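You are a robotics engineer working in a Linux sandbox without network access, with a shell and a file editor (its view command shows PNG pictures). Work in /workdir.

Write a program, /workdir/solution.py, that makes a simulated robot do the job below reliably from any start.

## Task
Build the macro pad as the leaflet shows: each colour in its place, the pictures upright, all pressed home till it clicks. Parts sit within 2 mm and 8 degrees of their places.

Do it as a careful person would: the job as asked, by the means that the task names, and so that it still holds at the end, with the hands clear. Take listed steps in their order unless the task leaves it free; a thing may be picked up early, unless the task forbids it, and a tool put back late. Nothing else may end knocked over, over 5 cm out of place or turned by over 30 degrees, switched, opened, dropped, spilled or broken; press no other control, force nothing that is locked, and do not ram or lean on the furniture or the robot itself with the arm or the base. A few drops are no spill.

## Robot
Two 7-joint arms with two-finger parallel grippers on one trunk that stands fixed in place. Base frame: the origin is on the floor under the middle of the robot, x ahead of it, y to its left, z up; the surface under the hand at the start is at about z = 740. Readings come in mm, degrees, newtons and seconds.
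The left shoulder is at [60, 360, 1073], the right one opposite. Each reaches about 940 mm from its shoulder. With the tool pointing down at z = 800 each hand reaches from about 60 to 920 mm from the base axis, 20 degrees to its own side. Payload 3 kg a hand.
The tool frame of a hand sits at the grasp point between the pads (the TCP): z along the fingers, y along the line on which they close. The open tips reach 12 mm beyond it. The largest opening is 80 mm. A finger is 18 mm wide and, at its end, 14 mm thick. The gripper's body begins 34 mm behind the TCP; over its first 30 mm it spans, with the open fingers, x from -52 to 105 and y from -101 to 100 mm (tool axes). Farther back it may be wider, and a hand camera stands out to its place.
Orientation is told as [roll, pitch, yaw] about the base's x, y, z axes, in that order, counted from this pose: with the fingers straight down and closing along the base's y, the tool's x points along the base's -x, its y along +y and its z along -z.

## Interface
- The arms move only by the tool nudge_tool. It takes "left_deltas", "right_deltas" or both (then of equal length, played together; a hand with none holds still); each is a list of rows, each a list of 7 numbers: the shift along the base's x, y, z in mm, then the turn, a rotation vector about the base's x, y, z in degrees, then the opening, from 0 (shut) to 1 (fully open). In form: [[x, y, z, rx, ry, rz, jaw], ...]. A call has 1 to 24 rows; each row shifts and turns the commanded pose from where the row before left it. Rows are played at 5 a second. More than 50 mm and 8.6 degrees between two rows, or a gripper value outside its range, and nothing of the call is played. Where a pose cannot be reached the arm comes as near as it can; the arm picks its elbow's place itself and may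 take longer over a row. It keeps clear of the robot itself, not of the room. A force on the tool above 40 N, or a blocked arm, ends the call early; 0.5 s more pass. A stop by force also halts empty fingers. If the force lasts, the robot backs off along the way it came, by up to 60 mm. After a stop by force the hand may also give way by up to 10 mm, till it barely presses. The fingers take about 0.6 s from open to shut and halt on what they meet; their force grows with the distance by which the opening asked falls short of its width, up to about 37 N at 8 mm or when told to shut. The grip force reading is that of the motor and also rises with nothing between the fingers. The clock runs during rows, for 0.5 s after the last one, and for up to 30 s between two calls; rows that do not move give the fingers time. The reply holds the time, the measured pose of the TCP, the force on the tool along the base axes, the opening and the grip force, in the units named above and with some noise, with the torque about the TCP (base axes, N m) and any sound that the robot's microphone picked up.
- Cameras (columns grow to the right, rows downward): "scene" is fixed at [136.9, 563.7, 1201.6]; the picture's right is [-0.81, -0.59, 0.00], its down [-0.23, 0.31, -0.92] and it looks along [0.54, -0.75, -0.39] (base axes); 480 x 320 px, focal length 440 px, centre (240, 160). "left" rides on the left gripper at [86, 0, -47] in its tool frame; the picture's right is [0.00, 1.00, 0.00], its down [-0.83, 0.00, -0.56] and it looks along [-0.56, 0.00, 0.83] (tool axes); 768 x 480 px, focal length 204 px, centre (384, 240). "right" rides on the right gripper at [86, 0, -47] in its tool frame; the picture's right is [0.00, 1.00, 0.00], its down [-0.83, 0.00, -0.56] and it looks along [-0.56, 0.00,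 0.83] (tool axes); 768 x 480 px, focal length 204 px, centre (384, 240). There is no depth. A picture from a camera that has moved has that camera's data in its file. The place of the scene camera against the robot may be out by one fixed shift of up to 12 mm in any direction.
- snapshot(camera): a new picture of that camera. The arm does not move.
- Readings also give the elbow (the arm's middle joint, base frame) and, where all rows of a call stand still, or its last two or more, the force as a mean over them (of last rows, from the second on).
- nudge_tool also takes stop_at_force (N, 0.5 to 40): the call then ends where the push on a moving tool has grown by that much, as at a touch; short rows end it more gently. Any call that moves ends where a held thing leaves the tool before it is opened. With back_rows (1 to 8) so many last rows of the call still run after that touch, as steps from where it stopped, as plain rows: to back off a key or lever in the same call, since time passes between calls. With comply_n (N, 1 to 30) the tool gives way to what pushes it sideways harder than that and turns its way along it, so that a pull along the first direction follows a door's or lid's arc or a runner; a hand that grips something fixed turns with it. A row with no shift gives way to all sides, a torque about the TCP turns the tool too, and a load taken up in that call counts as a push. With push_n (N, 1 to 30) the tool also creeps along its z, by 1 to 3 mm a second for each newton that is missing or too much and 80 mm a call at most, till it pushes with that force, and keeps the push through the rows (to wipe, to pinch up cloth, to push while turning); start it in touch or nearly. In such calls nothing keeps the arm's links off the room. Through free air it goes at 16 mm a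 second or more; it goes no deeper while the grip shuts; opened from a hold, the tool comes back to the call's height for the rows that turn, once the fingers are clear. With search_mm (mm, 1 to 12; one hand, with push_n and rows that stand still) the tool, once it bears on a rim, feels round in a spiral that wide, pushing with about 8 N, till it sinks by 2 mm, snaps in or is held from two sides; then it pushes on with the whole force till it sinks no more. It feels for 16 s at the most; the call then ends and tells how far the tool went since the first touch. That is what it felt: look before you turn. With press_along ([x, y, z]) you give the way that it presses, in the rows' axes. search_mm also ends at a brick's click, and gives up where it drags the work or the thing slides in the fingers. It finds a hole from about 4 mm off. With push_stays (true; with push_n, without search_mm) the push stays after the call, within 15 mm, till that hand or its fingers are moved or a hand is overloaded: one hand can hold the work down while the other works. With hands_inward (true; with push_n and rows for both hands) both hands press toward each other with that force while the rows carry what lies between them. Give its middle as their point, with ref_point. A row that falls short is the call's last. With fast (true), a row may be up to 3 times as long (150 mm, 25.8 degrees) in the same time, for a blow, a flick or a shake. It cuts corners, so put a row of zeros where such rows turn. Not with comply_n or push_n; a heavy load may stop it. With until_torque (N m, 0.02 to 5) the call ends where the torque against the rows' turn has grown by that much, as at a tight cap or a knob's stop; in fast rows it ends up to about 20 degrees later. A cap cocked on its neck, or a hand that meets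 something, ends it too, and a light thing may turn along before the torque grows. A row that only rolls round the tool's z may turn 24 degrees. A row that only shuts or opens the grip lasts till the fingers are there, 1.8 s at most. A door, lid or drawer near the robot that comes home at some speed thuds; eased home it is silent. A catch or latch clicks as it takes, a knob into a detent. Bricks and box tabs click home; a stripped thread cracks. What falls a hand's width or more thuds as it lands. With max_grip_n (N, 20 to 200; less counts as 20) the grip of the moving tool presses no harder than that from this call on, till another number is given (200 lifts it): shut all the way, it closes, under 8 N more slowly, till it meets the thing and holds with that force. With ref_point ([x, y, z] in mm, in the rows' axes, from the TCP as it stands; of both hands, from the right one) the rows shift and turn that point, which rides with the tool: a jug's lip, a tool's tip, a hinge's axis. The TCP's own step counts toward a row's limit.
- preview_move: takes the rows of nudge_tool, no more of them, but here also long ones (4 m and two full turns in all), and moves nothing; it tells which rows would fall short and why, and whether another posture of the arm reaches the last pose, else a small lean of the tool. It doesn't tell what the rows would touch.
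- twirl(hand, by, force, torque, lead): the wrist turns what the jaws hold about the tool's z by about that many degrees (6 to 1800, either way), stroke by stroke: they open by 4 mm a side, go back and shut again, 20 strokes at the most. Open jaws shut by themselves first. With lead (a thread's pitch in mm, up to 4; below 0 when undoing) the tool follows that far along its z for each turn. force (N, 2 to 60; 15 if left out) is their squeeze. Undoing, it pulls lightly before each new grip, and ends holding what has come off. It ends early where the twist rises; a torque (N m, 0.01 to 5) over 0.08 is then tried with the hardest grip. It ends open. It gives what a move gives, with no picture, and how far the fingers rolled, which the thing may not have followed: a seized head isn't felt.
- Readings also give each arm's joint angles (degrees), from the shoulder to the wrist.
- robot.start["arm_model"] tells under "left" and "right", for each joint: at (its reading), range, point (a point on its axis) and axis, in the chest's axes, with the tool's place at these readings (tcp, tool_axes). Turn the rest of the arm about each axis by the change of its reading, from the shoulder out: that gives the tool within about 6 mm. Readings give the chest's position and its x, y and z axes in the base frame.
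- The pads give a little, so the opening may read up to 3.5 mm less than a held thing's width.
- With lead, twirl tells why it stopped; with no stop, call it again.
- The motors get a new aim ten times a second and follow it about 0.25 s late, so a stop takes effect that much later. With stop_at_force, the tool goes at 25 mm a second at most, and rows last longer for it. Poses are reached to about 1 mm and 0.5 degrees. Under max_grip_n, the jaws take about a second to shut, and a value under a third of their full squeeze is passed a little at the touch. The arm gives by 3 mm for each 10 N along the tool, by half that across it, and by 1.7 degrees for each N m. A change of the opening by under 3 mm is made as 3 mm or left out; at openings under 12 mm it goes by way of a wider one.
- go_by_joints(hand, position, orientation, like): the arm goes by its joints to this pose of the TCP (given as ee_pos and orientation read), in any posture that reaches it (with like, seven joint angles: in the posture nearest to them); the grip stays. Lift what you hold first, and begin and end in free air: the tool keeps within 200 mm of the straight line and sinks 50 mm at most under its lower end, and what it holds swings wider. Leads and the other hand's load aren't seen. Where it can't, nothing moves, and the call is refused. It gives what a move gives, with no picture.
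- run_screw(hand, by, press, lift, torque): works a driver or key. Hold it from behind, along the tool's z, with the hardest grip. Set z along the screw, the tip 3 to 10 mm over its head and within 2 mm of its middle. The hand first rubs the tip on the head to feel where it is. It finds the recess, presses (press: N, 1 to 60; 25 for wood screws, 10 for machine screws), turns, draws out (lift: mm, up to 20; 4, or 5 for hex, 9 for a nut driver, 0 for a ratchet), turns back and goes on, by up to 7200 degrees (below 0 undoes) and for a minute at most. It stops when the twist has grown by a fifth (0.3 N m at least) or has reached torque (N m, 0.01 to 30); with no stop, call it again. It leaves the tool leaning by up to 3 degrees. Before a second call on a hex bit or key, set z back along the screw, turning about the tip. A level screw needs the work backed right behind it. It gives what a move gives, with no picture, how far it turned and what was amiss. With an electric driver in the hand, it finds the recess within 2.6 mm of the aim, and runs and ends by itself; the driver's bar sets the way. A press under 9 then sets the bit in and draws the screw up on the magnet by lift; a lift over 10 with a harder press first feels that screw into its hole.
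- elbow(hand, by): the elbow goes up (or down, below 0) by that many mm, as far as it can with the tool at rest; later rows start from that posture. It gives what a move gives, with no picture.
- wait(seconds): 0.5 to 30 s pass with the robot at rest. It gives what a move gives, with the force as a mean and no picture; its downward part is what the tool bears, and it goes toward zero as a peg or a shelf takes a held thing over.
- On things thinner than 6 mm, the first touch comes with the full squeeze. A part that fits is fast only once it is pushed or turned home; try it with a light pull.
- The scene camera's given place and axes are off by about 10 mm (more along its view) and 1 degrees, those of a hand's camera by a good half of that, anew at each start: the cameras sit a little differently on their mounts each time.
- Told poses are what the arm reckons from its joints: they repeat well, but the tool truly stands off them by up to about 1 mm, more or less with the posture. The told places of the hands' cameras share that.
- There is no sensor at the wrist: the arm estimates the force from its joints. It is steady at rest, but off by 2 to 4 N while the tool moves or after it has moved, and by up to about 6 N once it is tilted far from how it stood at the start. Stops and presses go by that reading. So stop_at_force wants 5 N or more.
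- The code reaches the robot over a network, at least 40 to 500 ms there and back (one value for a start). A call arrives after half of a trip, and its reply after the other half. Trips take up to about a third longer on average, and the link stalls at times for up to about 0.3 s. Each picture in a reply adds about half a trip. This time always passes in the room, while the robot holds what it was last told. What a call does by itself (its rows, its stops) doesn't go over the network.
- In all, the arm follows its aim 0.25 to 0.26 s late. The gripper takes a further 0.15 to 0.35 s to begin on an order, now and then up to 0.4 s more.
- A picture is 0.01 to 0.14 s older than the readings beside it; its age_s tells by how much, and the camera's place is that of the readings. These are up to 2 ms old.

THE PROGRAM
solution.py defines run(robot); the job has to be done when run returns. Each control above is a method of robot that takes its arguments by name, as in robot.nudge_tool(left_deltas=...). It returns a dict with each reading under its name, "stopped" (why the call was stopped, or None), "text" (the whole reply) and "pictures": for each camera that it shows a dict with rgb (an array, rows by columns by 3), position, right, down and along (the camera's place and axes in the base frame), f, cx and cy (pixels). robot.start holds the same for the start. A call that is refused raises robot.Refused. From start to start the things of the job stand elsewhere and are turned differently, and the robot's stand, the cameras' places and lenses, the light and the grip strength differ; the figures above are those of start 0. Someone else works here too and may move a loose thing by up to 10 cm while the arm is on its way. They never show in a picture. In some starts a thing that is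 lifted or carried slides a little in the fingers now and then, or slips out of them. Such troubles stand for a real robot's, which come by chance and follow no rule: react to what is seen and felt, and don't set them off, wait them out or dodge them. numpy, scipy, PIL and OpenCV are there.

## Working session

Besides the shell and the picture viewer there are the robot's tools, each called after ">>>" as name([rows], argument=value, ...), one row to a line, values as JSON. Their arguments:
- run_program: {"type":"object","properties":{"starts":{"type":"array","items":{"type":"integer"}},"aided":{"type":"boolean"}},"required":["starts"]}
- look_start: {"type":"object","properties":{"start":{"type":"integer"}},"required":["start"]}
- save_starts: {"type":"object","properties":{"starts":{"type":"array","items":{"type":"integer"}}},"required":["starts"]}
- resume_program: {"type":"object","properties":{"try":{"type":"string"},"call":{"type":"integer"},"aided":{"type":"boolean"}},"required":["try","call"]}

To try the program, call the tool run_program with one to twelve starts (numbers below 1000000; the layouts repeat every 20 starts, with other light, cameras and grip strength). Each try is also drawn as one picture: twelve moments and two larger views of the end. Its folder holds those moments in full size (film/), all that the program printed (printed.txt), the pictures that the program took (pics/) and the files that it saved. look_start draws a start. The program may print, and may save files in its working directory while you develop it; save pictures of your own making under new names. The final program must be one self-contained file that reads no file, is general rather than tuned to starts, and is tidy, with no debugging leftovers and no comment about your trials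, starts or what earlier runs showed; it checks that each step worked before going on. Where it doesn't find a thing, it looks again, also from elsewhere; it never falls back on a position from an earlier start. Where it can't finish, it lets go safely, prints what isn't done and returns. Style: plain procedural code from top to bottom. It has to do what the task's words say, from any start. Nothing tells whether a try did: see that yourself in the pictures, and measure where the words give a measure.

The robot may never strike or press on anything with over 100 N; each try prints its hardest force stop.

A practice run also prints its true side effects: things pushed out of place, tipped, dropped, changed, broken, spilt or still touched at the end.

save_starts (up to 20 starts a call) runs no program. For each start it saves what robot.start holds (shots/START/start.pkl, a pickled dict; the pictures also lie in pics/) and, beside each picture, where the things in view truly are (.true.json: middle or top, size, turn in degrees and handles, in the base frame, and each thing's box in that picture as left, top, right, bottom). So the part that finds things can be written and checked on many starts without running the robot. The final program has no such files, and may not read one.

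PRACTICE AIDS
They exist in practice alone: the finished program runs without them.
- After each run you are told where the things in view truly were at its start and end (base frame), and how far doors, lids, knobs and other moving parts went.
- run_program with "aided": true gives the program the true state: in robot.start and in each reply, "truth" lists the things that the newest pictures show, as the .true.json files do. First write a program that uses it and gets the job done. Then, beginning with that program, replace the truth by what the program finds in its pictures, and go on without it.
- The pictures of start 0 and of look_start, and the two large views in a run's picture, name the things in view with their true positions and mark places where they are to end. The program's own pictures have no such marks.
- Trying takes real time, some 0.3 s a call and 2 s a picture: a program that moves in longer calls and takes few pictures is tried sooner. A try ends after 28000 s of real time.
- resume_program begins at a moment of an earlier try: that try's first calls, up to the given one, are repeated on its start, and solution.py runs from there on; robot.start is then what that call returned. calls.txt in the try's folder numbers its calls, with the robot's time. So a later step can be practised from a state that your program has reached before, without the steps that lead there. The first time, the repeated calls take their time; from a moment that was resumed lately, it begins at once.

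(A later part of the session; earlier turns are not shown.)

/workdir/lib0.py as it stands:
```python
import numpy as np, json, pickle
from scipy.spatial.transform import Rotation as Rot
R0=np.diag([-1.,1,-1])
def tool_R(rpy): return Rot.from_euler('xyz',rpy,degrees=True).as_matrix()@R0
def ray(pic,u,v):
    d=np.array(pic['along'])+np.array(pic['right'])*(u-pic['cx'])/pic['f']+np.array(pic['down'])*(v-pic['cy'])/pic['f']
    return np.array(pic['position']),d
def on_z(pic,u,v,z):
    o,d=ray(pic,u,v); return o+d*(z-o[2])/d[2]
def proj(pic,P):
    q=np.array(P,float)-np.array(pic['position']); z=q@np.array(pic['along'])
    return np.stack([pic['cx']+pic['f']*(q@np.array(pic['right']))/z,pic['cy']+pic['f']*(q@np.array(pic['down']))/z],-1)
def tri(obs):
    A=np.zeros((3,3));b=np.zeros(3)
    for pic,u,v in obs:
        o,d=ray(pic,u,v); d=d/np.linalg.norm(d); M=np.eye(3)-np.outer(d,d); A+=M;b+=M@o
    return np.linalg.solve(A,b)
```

>>> run_program(starts=[0])

```text
start 0: the program ran to its end; ended at 45 s after 45 calls; force stops 0; side effects: none; picture: runs/004_start0/film.png
truly, at the start (base frame, mm): circuit board middle [603.0, 165.0, 775.0], turned -90.0 degrees; switch plate middle [701.0, 165.0, 761.0], turned -90.0 degrees; volume knob middle [742.0, -139.0, 756.0], turned -19.0 degrees; red switch middle [563.0, -165.0, 757.0], turned 165.0 degrees; orange play keycap middle [584.0, -202.0, 753.0], turned 4.0 degrees; yellow switch middle [800.0, -29.0, 749.0], turned -85.0 degrees; teal camera keycap middle [642.0, 72.0, 753.0], turned 77.0 degrees; blue switch middle [673.0, -130.0, 757.0], turned -170.0 degrees; white bell keycap middle [797.0, -269.0, 745.0], turned 103.0 degrees; green switch middle [651.0, -168.0, 756.0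], turned -110.0 degrees; red microphone keycap middle [617.0, -292.0, 753.0], turned 161.0 degrees; white switch middle [527.0, -301.0, 748.0], turned -85.0 degrees; pink heart keycap middle [538.0, 4.0, 751.0], turned -56.0 degrees; purple switch middle [782.0, -142.0, 749.0], turned -37.0 degrees; black flash keycap middle [565.0, -127.0, 753.0], turned -10.0 degrees; macro pad base middle [630.0, -30.0, 760.0], turned -90.0 degrees
truly, at the end (base frame, mm): circuit board middle [603.0, 165.0, 775.0], turned -90.0 degrees; switch plate middle [701.0, 165.0, 761.0], turned -90.0 degrees; volume knob middle [742.0, -139.0, 756.0], turned -19.0 degrees; red switch middle [563.0, -165.0, 757.0], turned 165.0 degrees; orange play keycap middle [584.0, -202.0, 753.0], turned 4.0 degrees; yellow switch middle [800.0, -29.0, 749.0], turned -85.0 degrees; teal camera keycap middle [642.0, 72.0, 753.0], turned 77.0 degrees; blue switch middle [673.0, -130.0, 757.0], turned -170.0 degrees; white bell keycap middle [797.0, -269.0, 745.0], turned 103.0 degrees; green switch middle [651.0, -168.0, 756.0], turned -110.0 degrees; red microphone keycap middle [617.0, -292.0, 753.0], turned 161.0 degrees; white switch middle [527.0, -301.0, 748.0], turned -85.0 degrees; pink heart keycap middle [538.0, 4.0, 751.0], turned -56.0 degrees; purple switch middle [782.0, -142.0, 749.0], turned -37.0 degrees; black flash keycap middle [565.0, -127.0, 753.0], turned -10.0 degrees; macro pad base middle [630.0, -30.0, 760.0], turned -90.0 degrees
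.0001], [0.0, -0.0001, 1.0]]
dict_keys(['stopped', 'text', 'time', 'left_ee_pos', 'left_orientation', 'left_contact_force', 'left_ft_torque', 'left_gripper_width', 'left_finger_force', 'left_joint angles', 'left_elbow', 'right_ee_pos', 'right_orientation', 'right_contact_force', 'right_ft_torque', 'right_gripper_width', 'right_finger_force', 'right_joint angles', 'right_elbow', "left joints allow a turn about the tool's z of", 'chest position', 'chest axes', 'pictures']) []
1 ['stopped', 'text', 'taken', 'pictures'] [849.5, -199.8, 899.8] [-0.1, -25.0, -0.1]
2 ['stopped', 'text', 'taken', 'pictures'] [850.5, -99.4, 900.6] [0.0, -25.1, 0.3]
3 ['stopped', 'text', 'taken', 'pictures'] [849.5, -0.2, 899.8] [0.1, -24.8, -0.3]
4 ['stopped', 'text', 'taken', 'pictures'] [849.3, 25.6, 900.4] [0.2, -24.9, -0.3]
5 ['stopped', 'text', 'taken', 'pictures'] [838.7, 37.0, 883.0] [0.2, -23.4, 0.1]
6 ['stopped', 'text', 'taken', 'pictures'] [789.3, 0.7, 799.3] [-0.3, -14.9, -0.3]
7 ['stopped', 'text', 'taken', 'pictures'] [789.8, -100.6, 800.9] [0.1, -15.0, 0.2]
8 ['stopped', 'text', 'taken', 'pictures'] [790.4, -200.3, 800.1] [0.1, -15.0, 0.3]
9 ['stopped', 'text', 'taken', 'pictures'] [689.9, -229.5, 800.4] [0.0, 0.1, -0.2]
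10 ['stopped', 'text', 'taken', 'pictures'] [620.0, -169.8, 790.1] [0.0, 0.1, -0.2]
11 ['stopped', 'text', 'taken', 'pictures'] [649.7, -30.5, 800.4] [-0.1, -0.1, 0.1]
12 ['stopped', 'text', 'taken', 'pictures'] [620.3, 165.0, 810.1] [0.0, -0.1, 0.1]
13 ['stopped', 'text', 'taken', 'pictures'] [673.7, 163.3, 829.1] [0.0, -0.1, -0.2]
14 ['stopped', 'text', 'taken', 'pictures'] [559.7, 0.2, 785.0] [0.0, 0.0, -0.2]
15 ['stopped', 'text', 'taken', 'pictures'] [560.0, -300.1, 785.4] [-0.1, 0.0, 0.3]
time: 44.3
left_ee_pos: [450.3, 399.5, 1050.4]
left_orientation: [0.0, 0.0, 0.1]
left_contact_force: [-0.3, 0.3, -0.4]
left_ft_torque: [-0.02, -0.05, 0.07]
left_gripper_width: 79.9
left_finger_force: 0.1
left_joint angles: [-0.6, -26.1, -5.0, 148.4, -2.6, 57.6, -3.6]
left_elbow: [-5.0, 365.9, 1393.2]
right_ee_pos: [560.0, -300.1, 785.4]
right_orientation: [-0.1, 0.0, 0.3]
right_contact_force: [-0.2, 0.5, 0.8]
right_ft_torque: [0.21, 0.06, 0.12]
right_gripper_width: 79.9
right_finger_force: 0.1
right_joint angles: [5.2, 24.8, 1.3, 135.3, -1.9, 20.0, 7.9]
right_elbow: [265.6, -339.2, 1325.1]
right joints allow a turn about the tool's z of: [150.0, -260.0]
chest position: [-0.2, -0.1, 1073.1]
chest axes: [[1.0, 0.0, 0.0001], [0.0, 1.0, 0.0], [-0.0001, 0.0, 1.0]]
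```

```bash
cd /workdir; ls runs/004_start0/pics; python3 - <<'E'
import pickle,numpy as np,cv2
P=pickle.load(open('runs/004_start0/pics.pkl','rb'))
def sheet(idx,name,s=1.3):
    ims=[cv2.resize(P[i]['rgb'][::-1,::-1],None,fx=s,fy=s,interpolation=cv2.INTER_CUBIC) for i in idx]
    g=np.vstack([np.hstack(ims[i:i+2]) for i in range(0,len(ims),2)])
    cv2.imwrite(name,g[...,::-1])
sheet([0,2,5,7],'/tmp/a.png')
sheet([8,9,10,11],'/tmp/b.png')
E
```

```text
000_left.json
000_left.png
000_right.json
000_right.png
000_scene.json
000_scene.png
003_right.json
003_right.png
006_right.json
006_right.png
008_right.json
008_right.png
010_right.json
010_right.png
012_right.json
012_right.png
015_right.json
015_right.png
017_right.json
017_right.png
019_right.json
019_right.png
024_right.json
024_right.png
028_right.json
028_right.png
033_right.json
033_right.png
038_right.json
038_right.png
043_right.json
043_right.png
048_right.json
048_right.png
053_right.json
053_right.png
```

View /tmp/a.png

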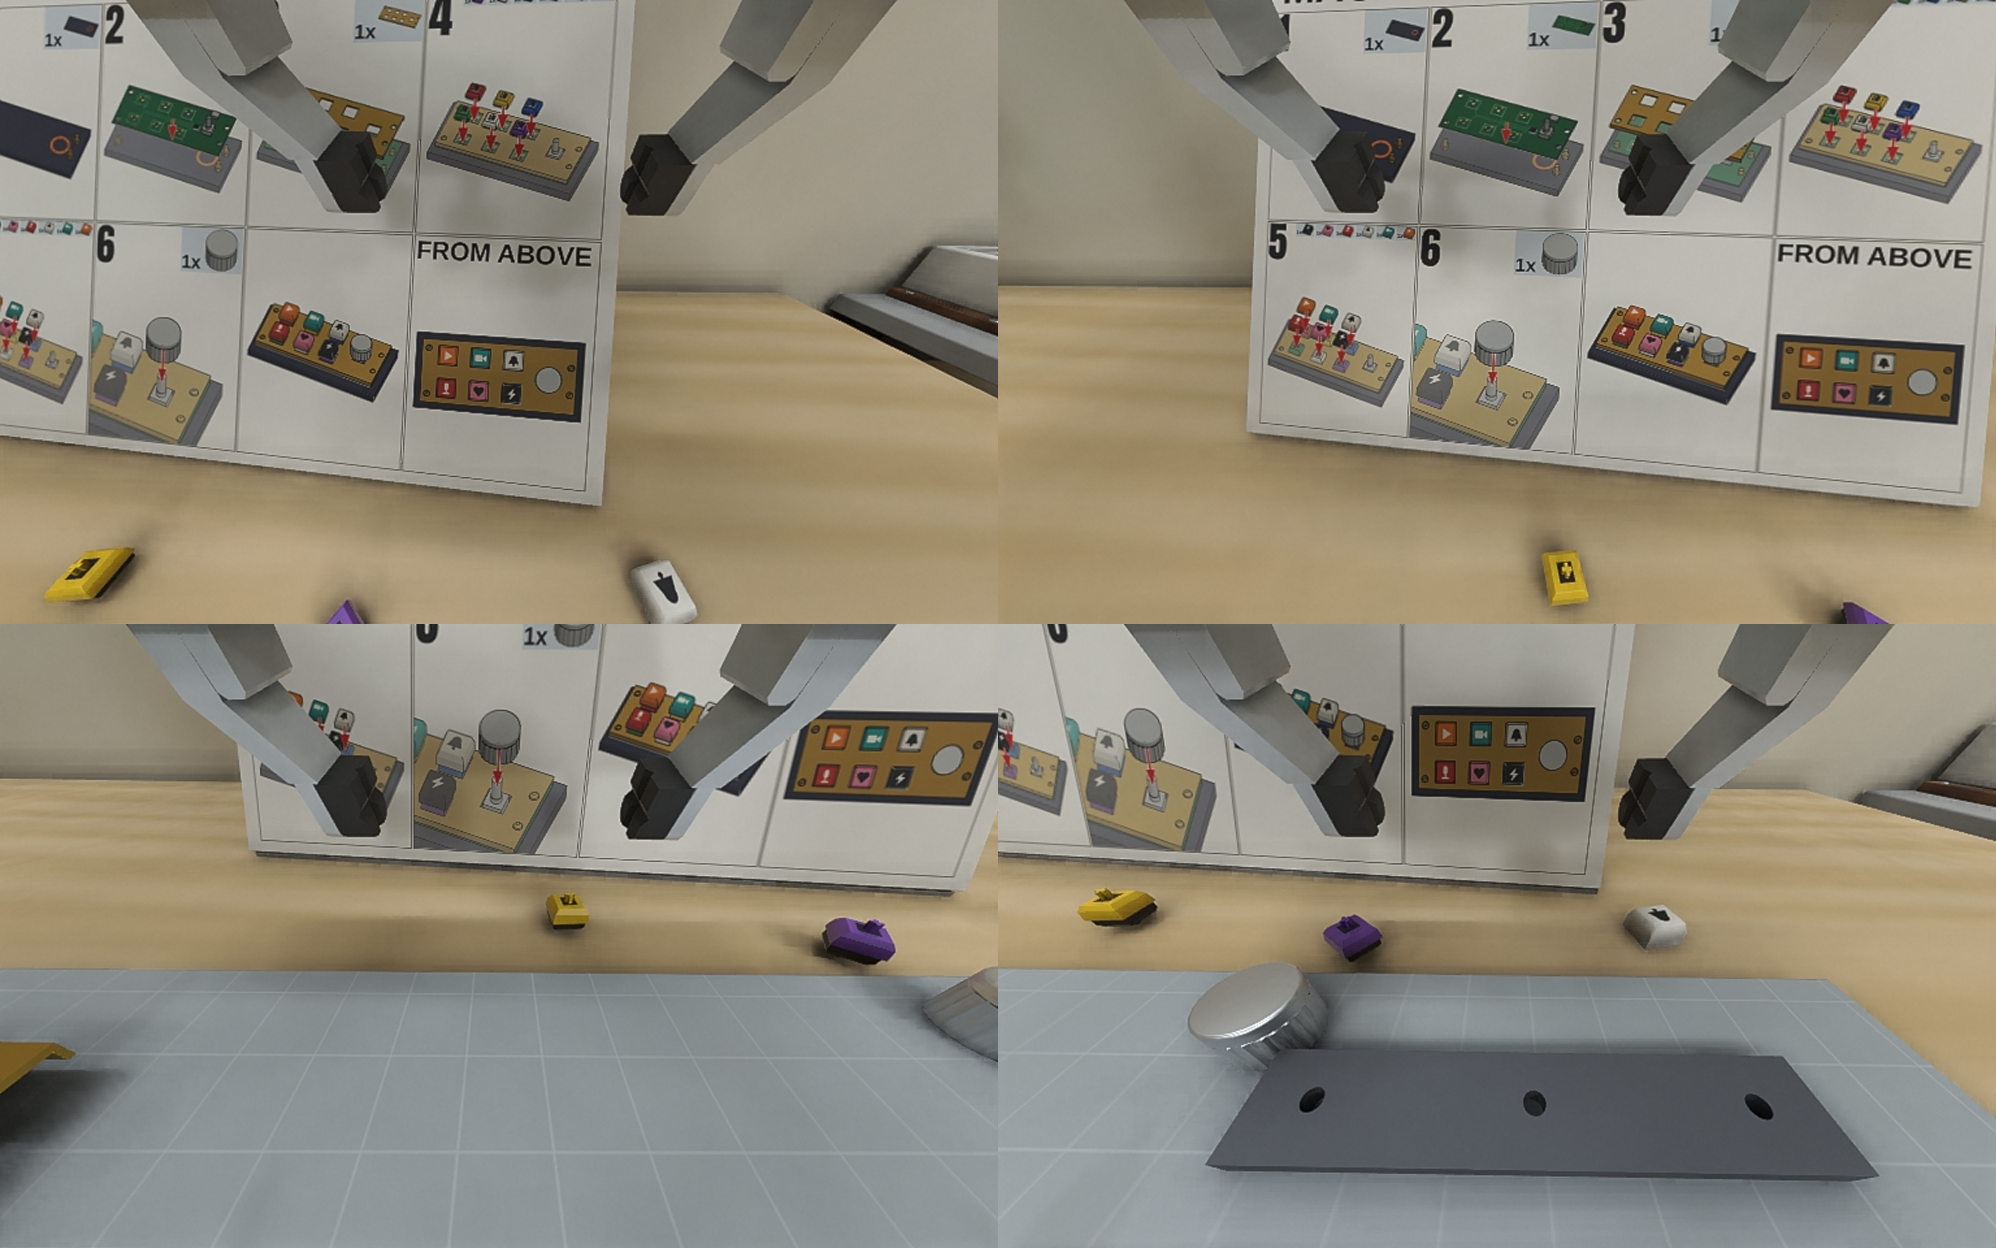

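View /tmp/b.png

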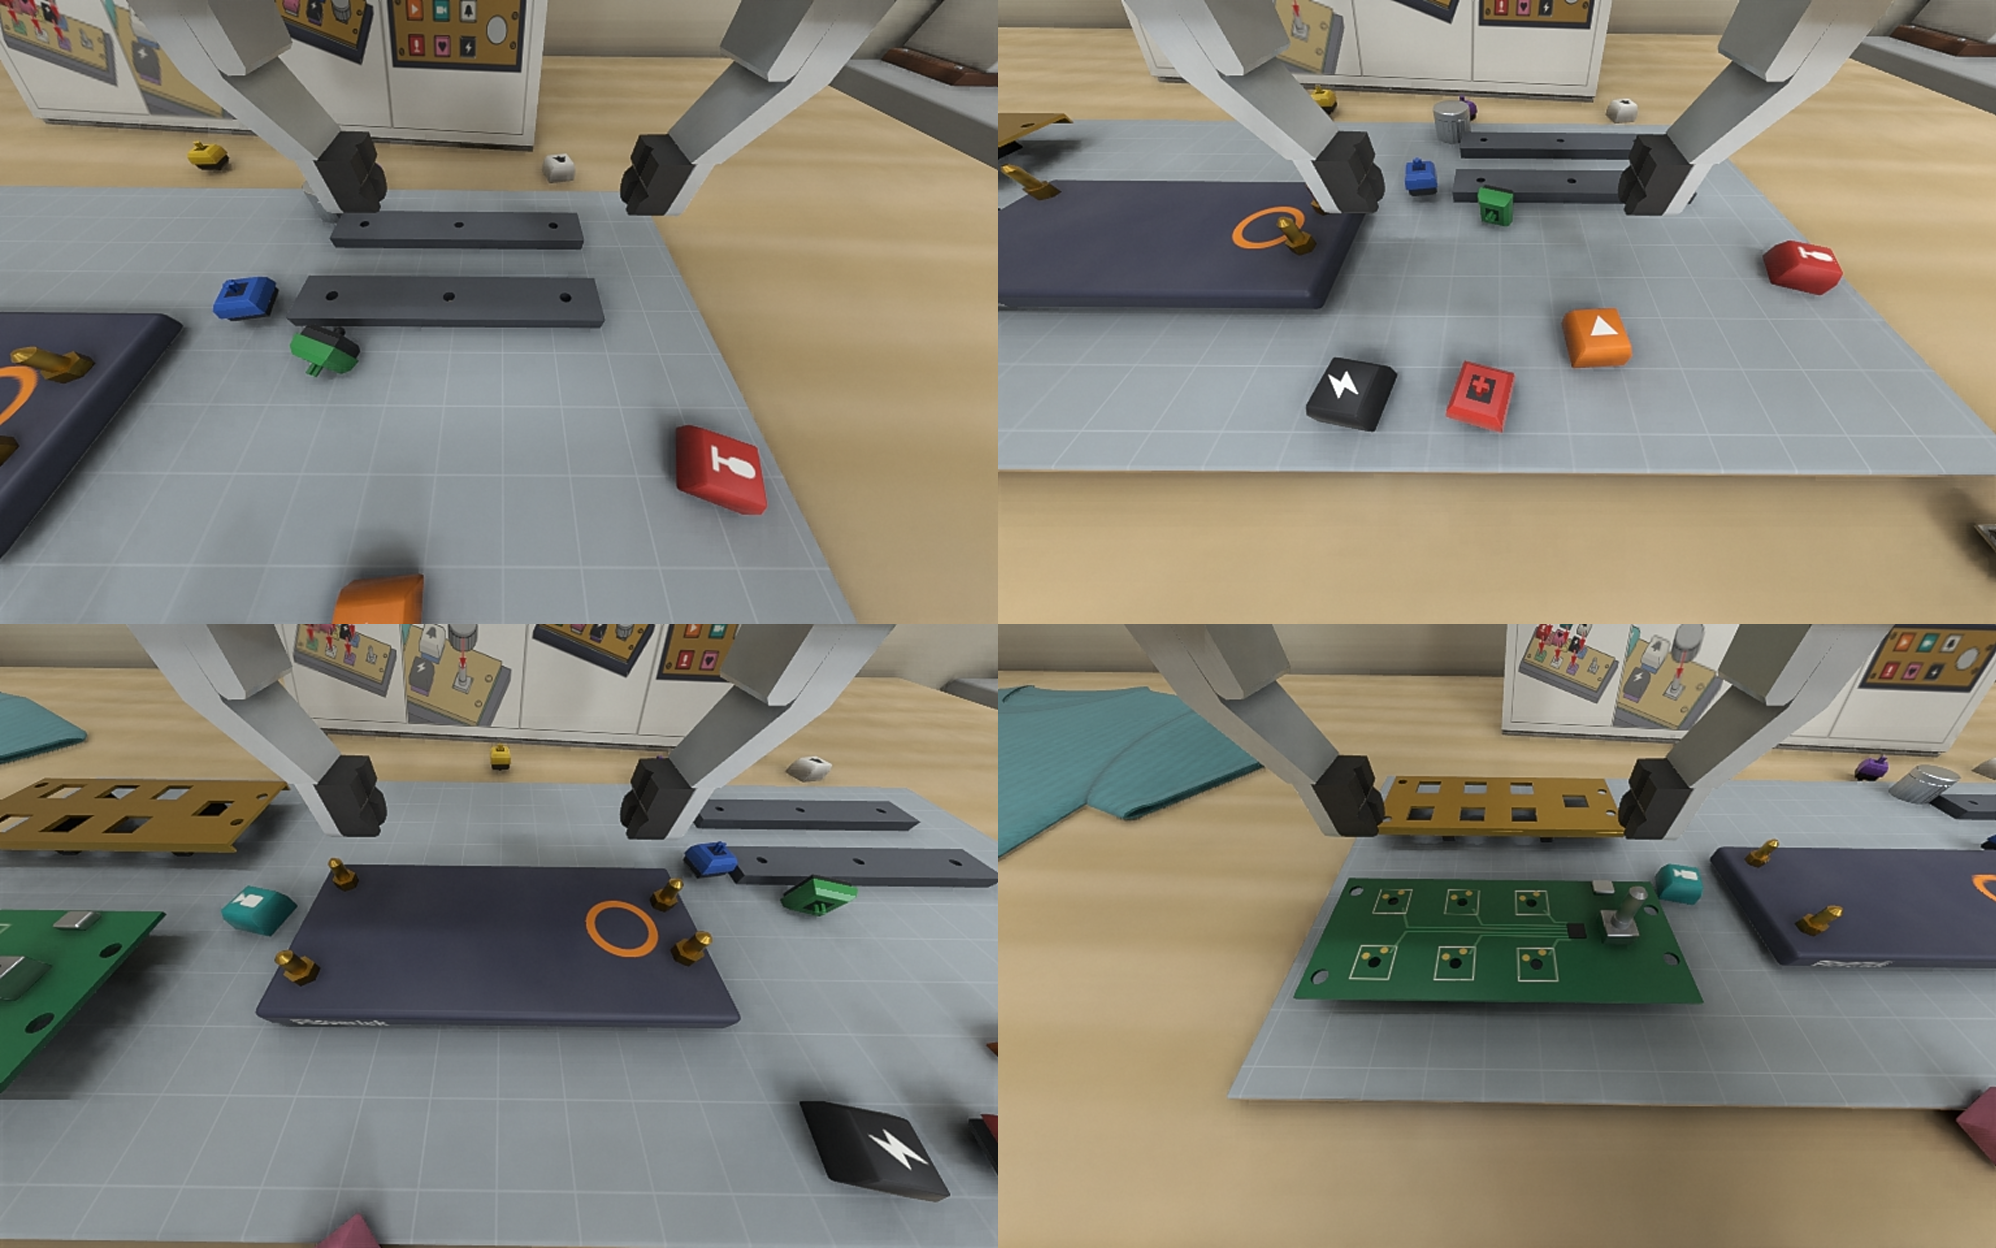

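View /workdir/runs/004_start0/film.png

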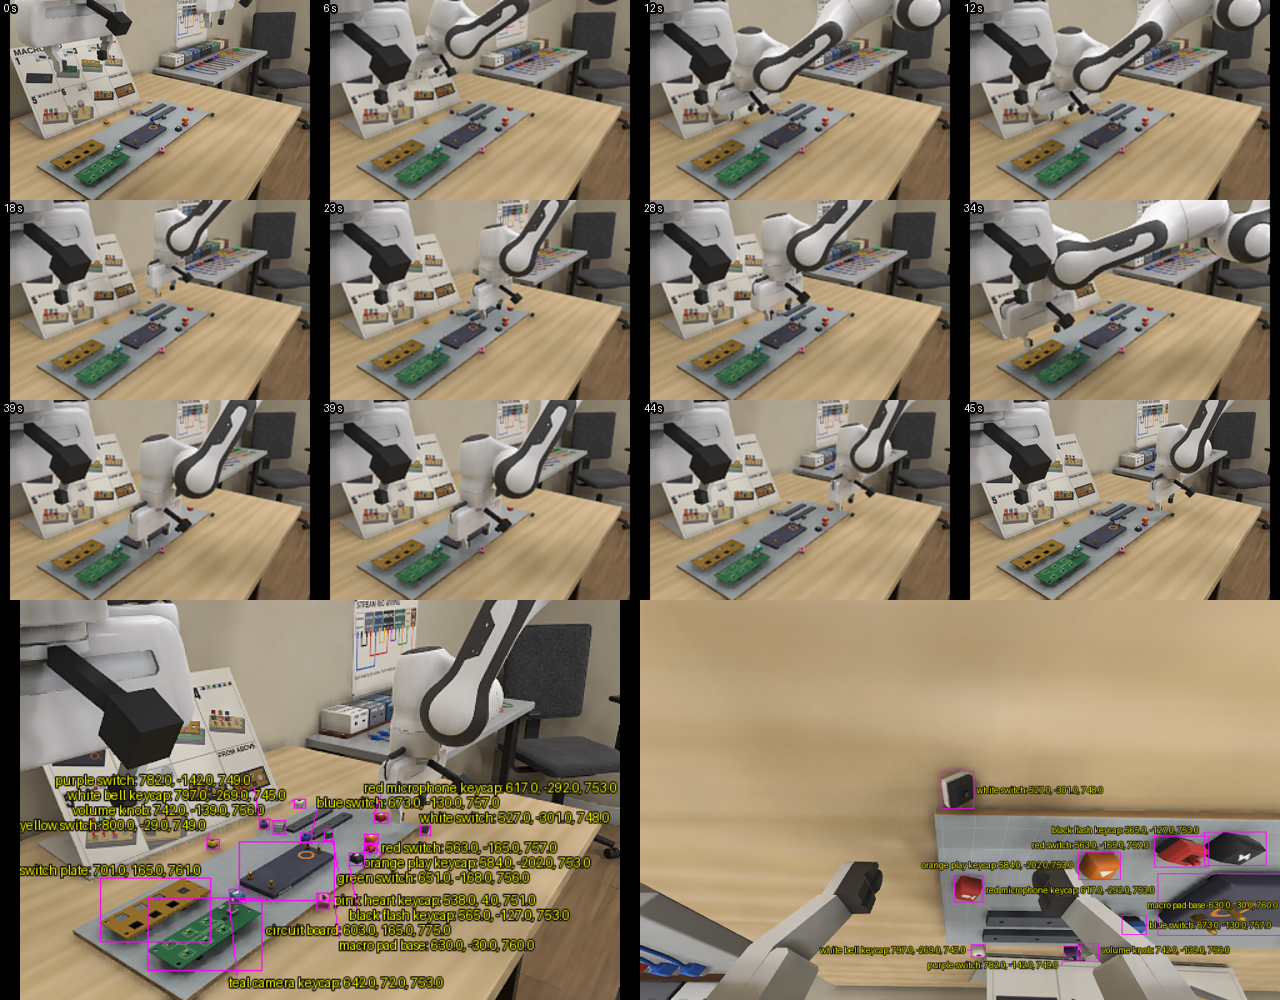

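```bash
cd /workdir; python3 -c "
from PIL import Image;import glob
for f in sorted(glob.glob('runs/004_start0/film/*')): print(f,Image.open(f).size)"
```

```text
runs/004_start0/film/00_0s.png (640, 400)
runs/004_start0/film/01_6s.png (640, 400)
runs/004_start0/film/02_12s.png (640, 400)
runs/004_start0/film/03_12s.png (640, 400)
runs/004_start0/film/04_18s.png (640, 400)
runs/004_start0/film/05_23s.png (640, 400)
runs/004_start0/film/06_28s.png (640, 400)
runs/004_start0/film/07_34s.png (640, 400)
runs/004_start0/film/08_39s.png (640, 400)
runs/004_start0/film/09_39s.png (640, 400)
runs/004_start0/film/10_44s.png (640, 400)
runs/004_start0/film/11_45s.png (640, 400)
```

```bash
cd /workdir; cat > mv0.py <<'E'
import numpy as np, pickle
from scipy.spatial.transform import Rotation as Rot
R0=np.diag([-1.,1,-1])
def tool_R(rpy): return Rot.from_euler('xyz',rpy,degrees=True).as_matrix()@R0
def TR(yaw=0,tilt=0,roll=0): return tool_R([roll,tilt,yaw])
PICS=[]
class Arm:
    last=None
    def __init__(s,robot,hand):
        s.robot=robot;s.hand=hand;Arm.last=robot.start;s.jaw=min(1,max(0,robot.start[hand+'_gripper_width']/80))
        s.p,s.R=s.pose()
    @property
    def r(s): return Arm.last
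    def pose(s): return np.array(s.r[s.hand+'_ee_pos']),tool_R(s.r[s.hand+'_orientation'])
    def state(s):
        r=s.r;h=s.hand
        extra=[l for l in r['text'].split('\n') if not l.startswith(('time','left_','right_','chest','left joints','right joints'))]
        return f"t={r['time']} p={r[h+'_ee_pos']} o={r[h+'_orientation']} F={r[h+'_contact_force']} w={r[h+'_gripper_width']} g={r[h+'_finger_force']} stop={r['stopped']} {extra or ''}"
    def rows(s,rows,**k):
        Arm.last=s.robot.nudge_tool(**{s.hand+'_deltas':[[float(x) for x in r] for r in rows]},**k)
        for r in rows:
            s.p=s.p+r[:3]; s.R=Rot.from_rotvec(r[3:6],degrees=True).as_matrix()@s.R
        p,R=s.pose()
        if s.r['stopped'] or k.get('push_n') or np.linalg.norm(p-s.p)>4:
            s.p,s.R=p,R
        return s.r
    def go(s,p=None,R=None,jaw=None,step=40,still=1,**k):
        p0,Ra=s.p,s.R
        if p is None: p=p0
        if R is None: R=Ra
        if jaw is not None: s.jaw=jaw/80
        d=np.array(p)-p0; w=Rot.from_matrix(R@Ra.T).as_rotvec(degrees=True)
        n=max(1,int(np.ceil(max(np.linalg.norm(d)/step,np.linalg.norm(w)/8))))
        rows=[[*(d/n),*(w/n),s.jaw]]*n+[[0]*6+[s.jaw]]*still
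        while rows:
            s.rows(rows[:24],**k); rows=rows[24:]
            if s.r['stopped']: print('stopped',s.state());break
        if np.linalg.norm(s.pose()[0]-p)>3 and not s.r['stopped']: print('short',s.state())
        return s.r
    def snap(s,tag=''):
        r=s.robot.snapshot(camera=s.hand); pic=r['pictures'][s.hand]
        pic.update(tag=tag,hand=s.hand,state={k:v for k,v in s.r.items() if k not in('pictures','text','arm_model')},truth=r.get('truth'))
        PICS.append(pic); return pic
def dump(): pickle.dump(PICS,open('pics.pkl','wb'))
E
cat > solution.py <<'E'
import sys,pickle,time,os
sys.path.insert(0,'/workdir')
import numpy as np
from mv0 import *
def run(robot):
    A=Arm(robot,'right'); L=Arm(robot,'left')
    # left: views round the board
    A.go([450,-400,1000])
    c=np.array([603,165,764.])
    for yaw,tilt,fw,h in [(0,0,30,70),(0,0,70,70),(0,0,30,130),(-45,0,40,70),(-90,0,40,70),(45,0,40,70),(90,0,40,70),(0,25,20,60),(0,-15,40,90),(-90,25,20,60),(0,0,130,60),(0,0,170,60)]:
        R=TR(yaw,tilt); f=np.array([np.cos(np.radians(yaw)),np.sin(np.radians(yaw)),0])
        L.go(c+f*fw+[0,0,h],R,still=3); L.snap('board')
    L.go([670,-20,820],TR(0),still=3); L.snap('base')
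    L.go([710,0,820],TR(0),still=3); L.snap('base')
    L.go([630,-70,820],TR(-90),still=3); L.snap('base')
    L.go([560,0,790],TR(0),still=3); L.snap('base')
    L.go([560,165,800],TR(0),still=3); L.snap('base')
    L.go([500,400,950],TR(0))
    # right: close-ups
    A.go([600,-170,830],TR(0))
    for c,yaws in [((563,-165),(0,60,-60,-120)),((651,-168),(0,70,-90)),((527,-301),(0,90,-90)),((742,-139),(0,))]:
        for yaw in yaws:
            f=np.array([np.cos(np.radians(yaw)),np.sin(np.radians(yaw)),0])
            for fw in (70,10):
                A.go(np.array([*c,790])+f*fw,TR(yaw),still=3); A.snap('part')
    dump()
E
```

```text
(no output)
```

>>> run_program(starts=[0], aided=true)

```text
start 0: the program ran to its end; ended at 121 s after 82 calls; force stops 0; side effects: none; picture: runs/005_start0/film.png
truly, at the start (base frame, mm): circuit board middle [603.0, 165.0, 775.0], turned -90.0 degrees; switch plate middle [701.0, 165.0, 761.0], turned -90.0 degrees; volume knob middle [742.0, -139.0, 756.0], turned -19.0 degrees; red switch middle [563.0, -165.0, 757.0], turned 165.0 degrees; orange play keycap middle [584.0, -202.0, 753.0], turned 4.0 degrees; yellow switch middle [800.0, -29.0, 749.0], turned -85.0 degrees; teal camera keycap middle [642.0, 72.0, 753.0], turned 77.0 degrees; blue switch middle [673.0, -130.0, 757.0], turned -170.0 degrees; white bell keycap middle [797.0, -269.0, 745.0], turned 103.0 degrees; green switch middle [651.0, -168.0, 756.0], turned -110.0 degrees; red microphone keycap middle [617.0, -292.0, 753.0], turned 161.0 degrees; white switch middle [527.0, -301.0, 748.0], turned -85.0 degrees; pink heart keycap middle [538.0, 4.0, 751.0], turned -56.0 degrees; purple switch middle [782.0, -142.0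, 749.0], turned -37.0 degrees; black flash keycap middle [565.0, -127.0, 753.0], turned -10.0 degrees; macro pad base middle [630.0, -30.0, 760.0], turned -90.0 degrees
truly, at the end (base frame, mm): circuit board middle [603.0, 165.0, 775.0], turned -90.0 degrees; switch plate middle [701.0, 165.0, 761.0], turned -90.0 degrees; volume knob middle [742.0, -139.0, 756.0], turned -19.0 degrees; red switch middle [563.0, -165.0, 757.0], turned 165.0 degrees; orange play keycap middle [584.0, -202.0, 753.0], turned 4.0 degrees; yellow switch middle [800.0, -29.0, 749.0], turned -85.0 degrees; teal camera keycap middle [642.0, 72.0, 753.0], turned 77.0 degrees; blue switch middle [673.0, -130.0, 757.0], turned -170.0 degrees; white bell keycap middle [797.0, -269.0, 745.0], turned 103.0 degrees; green switch middle [651.0, -168.0, 756.0], turned -110.0 degrees; red microphone keycap middle [617.0, -292.0, 753.0], turned 161.0 degrees; white switch middle [527.0, -301.0, 748.0], turned -85.0 degrees; pink heart keycap middle [538.0, 4.0, 751.0], turned -56.0 degrees; purple switch middle [782.0, -142.0, 749.0], turned -37.0 degrees; black flash keycap middle [565.0, -127.0, 753.0], turned -10.0 degrees; grey project board middle [655.0, -30.0, 751.0], turned -90.0 degrees
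```

```bash
cd /workdir; cat >> lib0.py <<'E'
import cv2
def load(run): 
    import glob
    return pickle.load(open(glob.glob(f'/workdir/runs/{run:03d}_*/pics.pkl')[0],'rb'))
def crop(pic,P,half=14,size=380):
    """virtual camera looking straight at P, upright"""
    o=np.array(pic['position']); a=np.array(P,float)-o; D=np.linalg.norm(a); a/=D
    r=np.cross(a,[0,0,1]) if abs(a[2])<.97 else -np.array(pic['right'])
    r=r-a*(r@a); r/=np.linalg.norm(r); d=np.cross(a,r)
    g=(np.arange(size)-size/2+.5)*2*half/size
    Q=np.array(P,float)+g[None,:,None]*r+g[:,None,None]*d
    uv=(proj(pic,Q)-.5).astype(np.float32)
    return cv2.remap(pic['rgb'],uv[...,0],uv[...,1],cv2.INTER_CUBIC)
def sheet(ims,n,name='/tmp/a.png'):
    ims=list(ims)
    while len(ims)%n: ims.append(np.zeros_like(ims[0]))
    cv2.imwrite(name,np.vstack([np.hstack(ims[i:i+n]) for i in range(0,len(ims),n)])[...,::-1])
E
python3 - <<'E'
from lib0 import *
P=load(5); print(len(P), P[0]['truth'][:2] if P[0]['truth'] else None)
Q=[p for p in P if p['tag']=='part']
cs=[(563,-165,757)]*8+[(651,-168,756)]*6+[(527,-301,748)]*6+[(742,-139,756)]*2
sheet([crop(p,c,18,320) for p,c in zip(Q,cs)],6)
E
```

```text
39 [{'name': 'circuit board', 'centre': [603.0, 165.0, 775.0], 'size': [140.0, 58.0, 26.0], 'yaw': -90.0, 'tilt': 0, 'foot_top_z': [762.0, 788.0]}, {'name': 'switch plate', 'centre': [701.0, 165.0, 761.0], 'size': [140.0, 58.0, 5.0], 'yaw': -90.0, 'tilt': 0, 'foot_top_z': [759.0, 763.0]}]
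```

View /tmp/a.png

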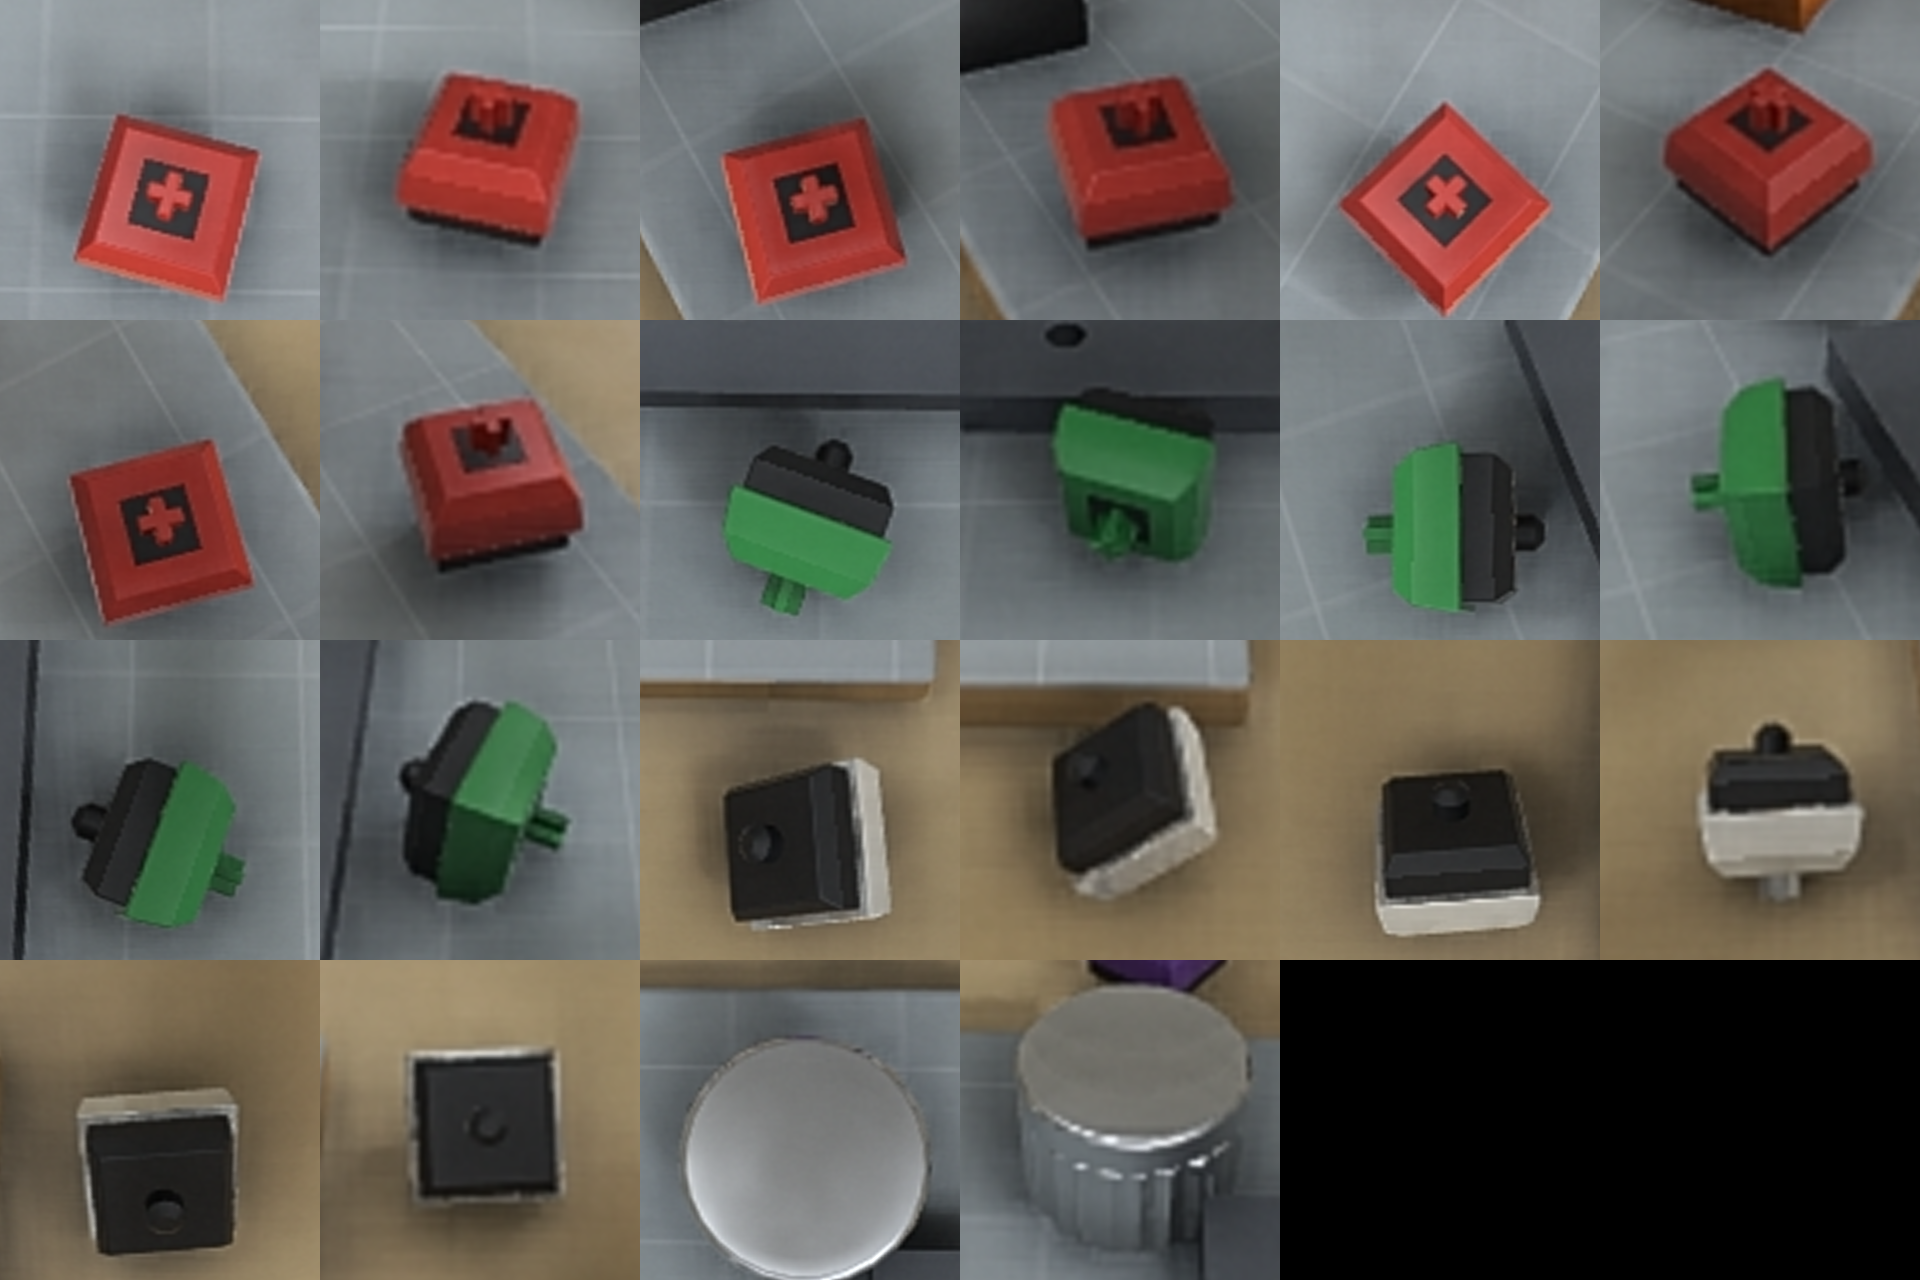

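```bash
cd /workdir; cat >> lib0.py <<'E'
def ortho(pic,c,z,hx,hy,s=6):
    """top view: right=-y, down=-x"""
    ys=c[1]+hy-(np.arange(int(2*hy*s))+.5)/s; xs=c[0]+hx-(np.arange(int(2*hx*s))+.5)/s
    Q=np.stack(np.broadcast_arrays(xs[:,None],ys[None,:],z),-1)
    uv=(proj(pic,Q)-.5).astype(np.float32)
    return cv2.remap(pic['rgb'],uv[...,0],uv[...,1],cv2.INTER_CUBIC)
E
python3 - <<'E'
from lib0 import *
P=load(5)
ims=[ortho(P[1],(603,165),764,40,80),ortho(P[4],(603,165),764,40,80),ortho(P[11],(701,165),763,40,80),ortho(P[13],(630,-30),757,40,80)]
sheet(ims,2)
sheet([cv2.resize(P[i]['rgb'][::-1,::-1],None,fx=1.25,fy=1.25,interpolation=cv2.INTER_CUBIC) for i in (15,16,14,6)],2,'/tmp/b.png')
E
```

```text
(no output)
```

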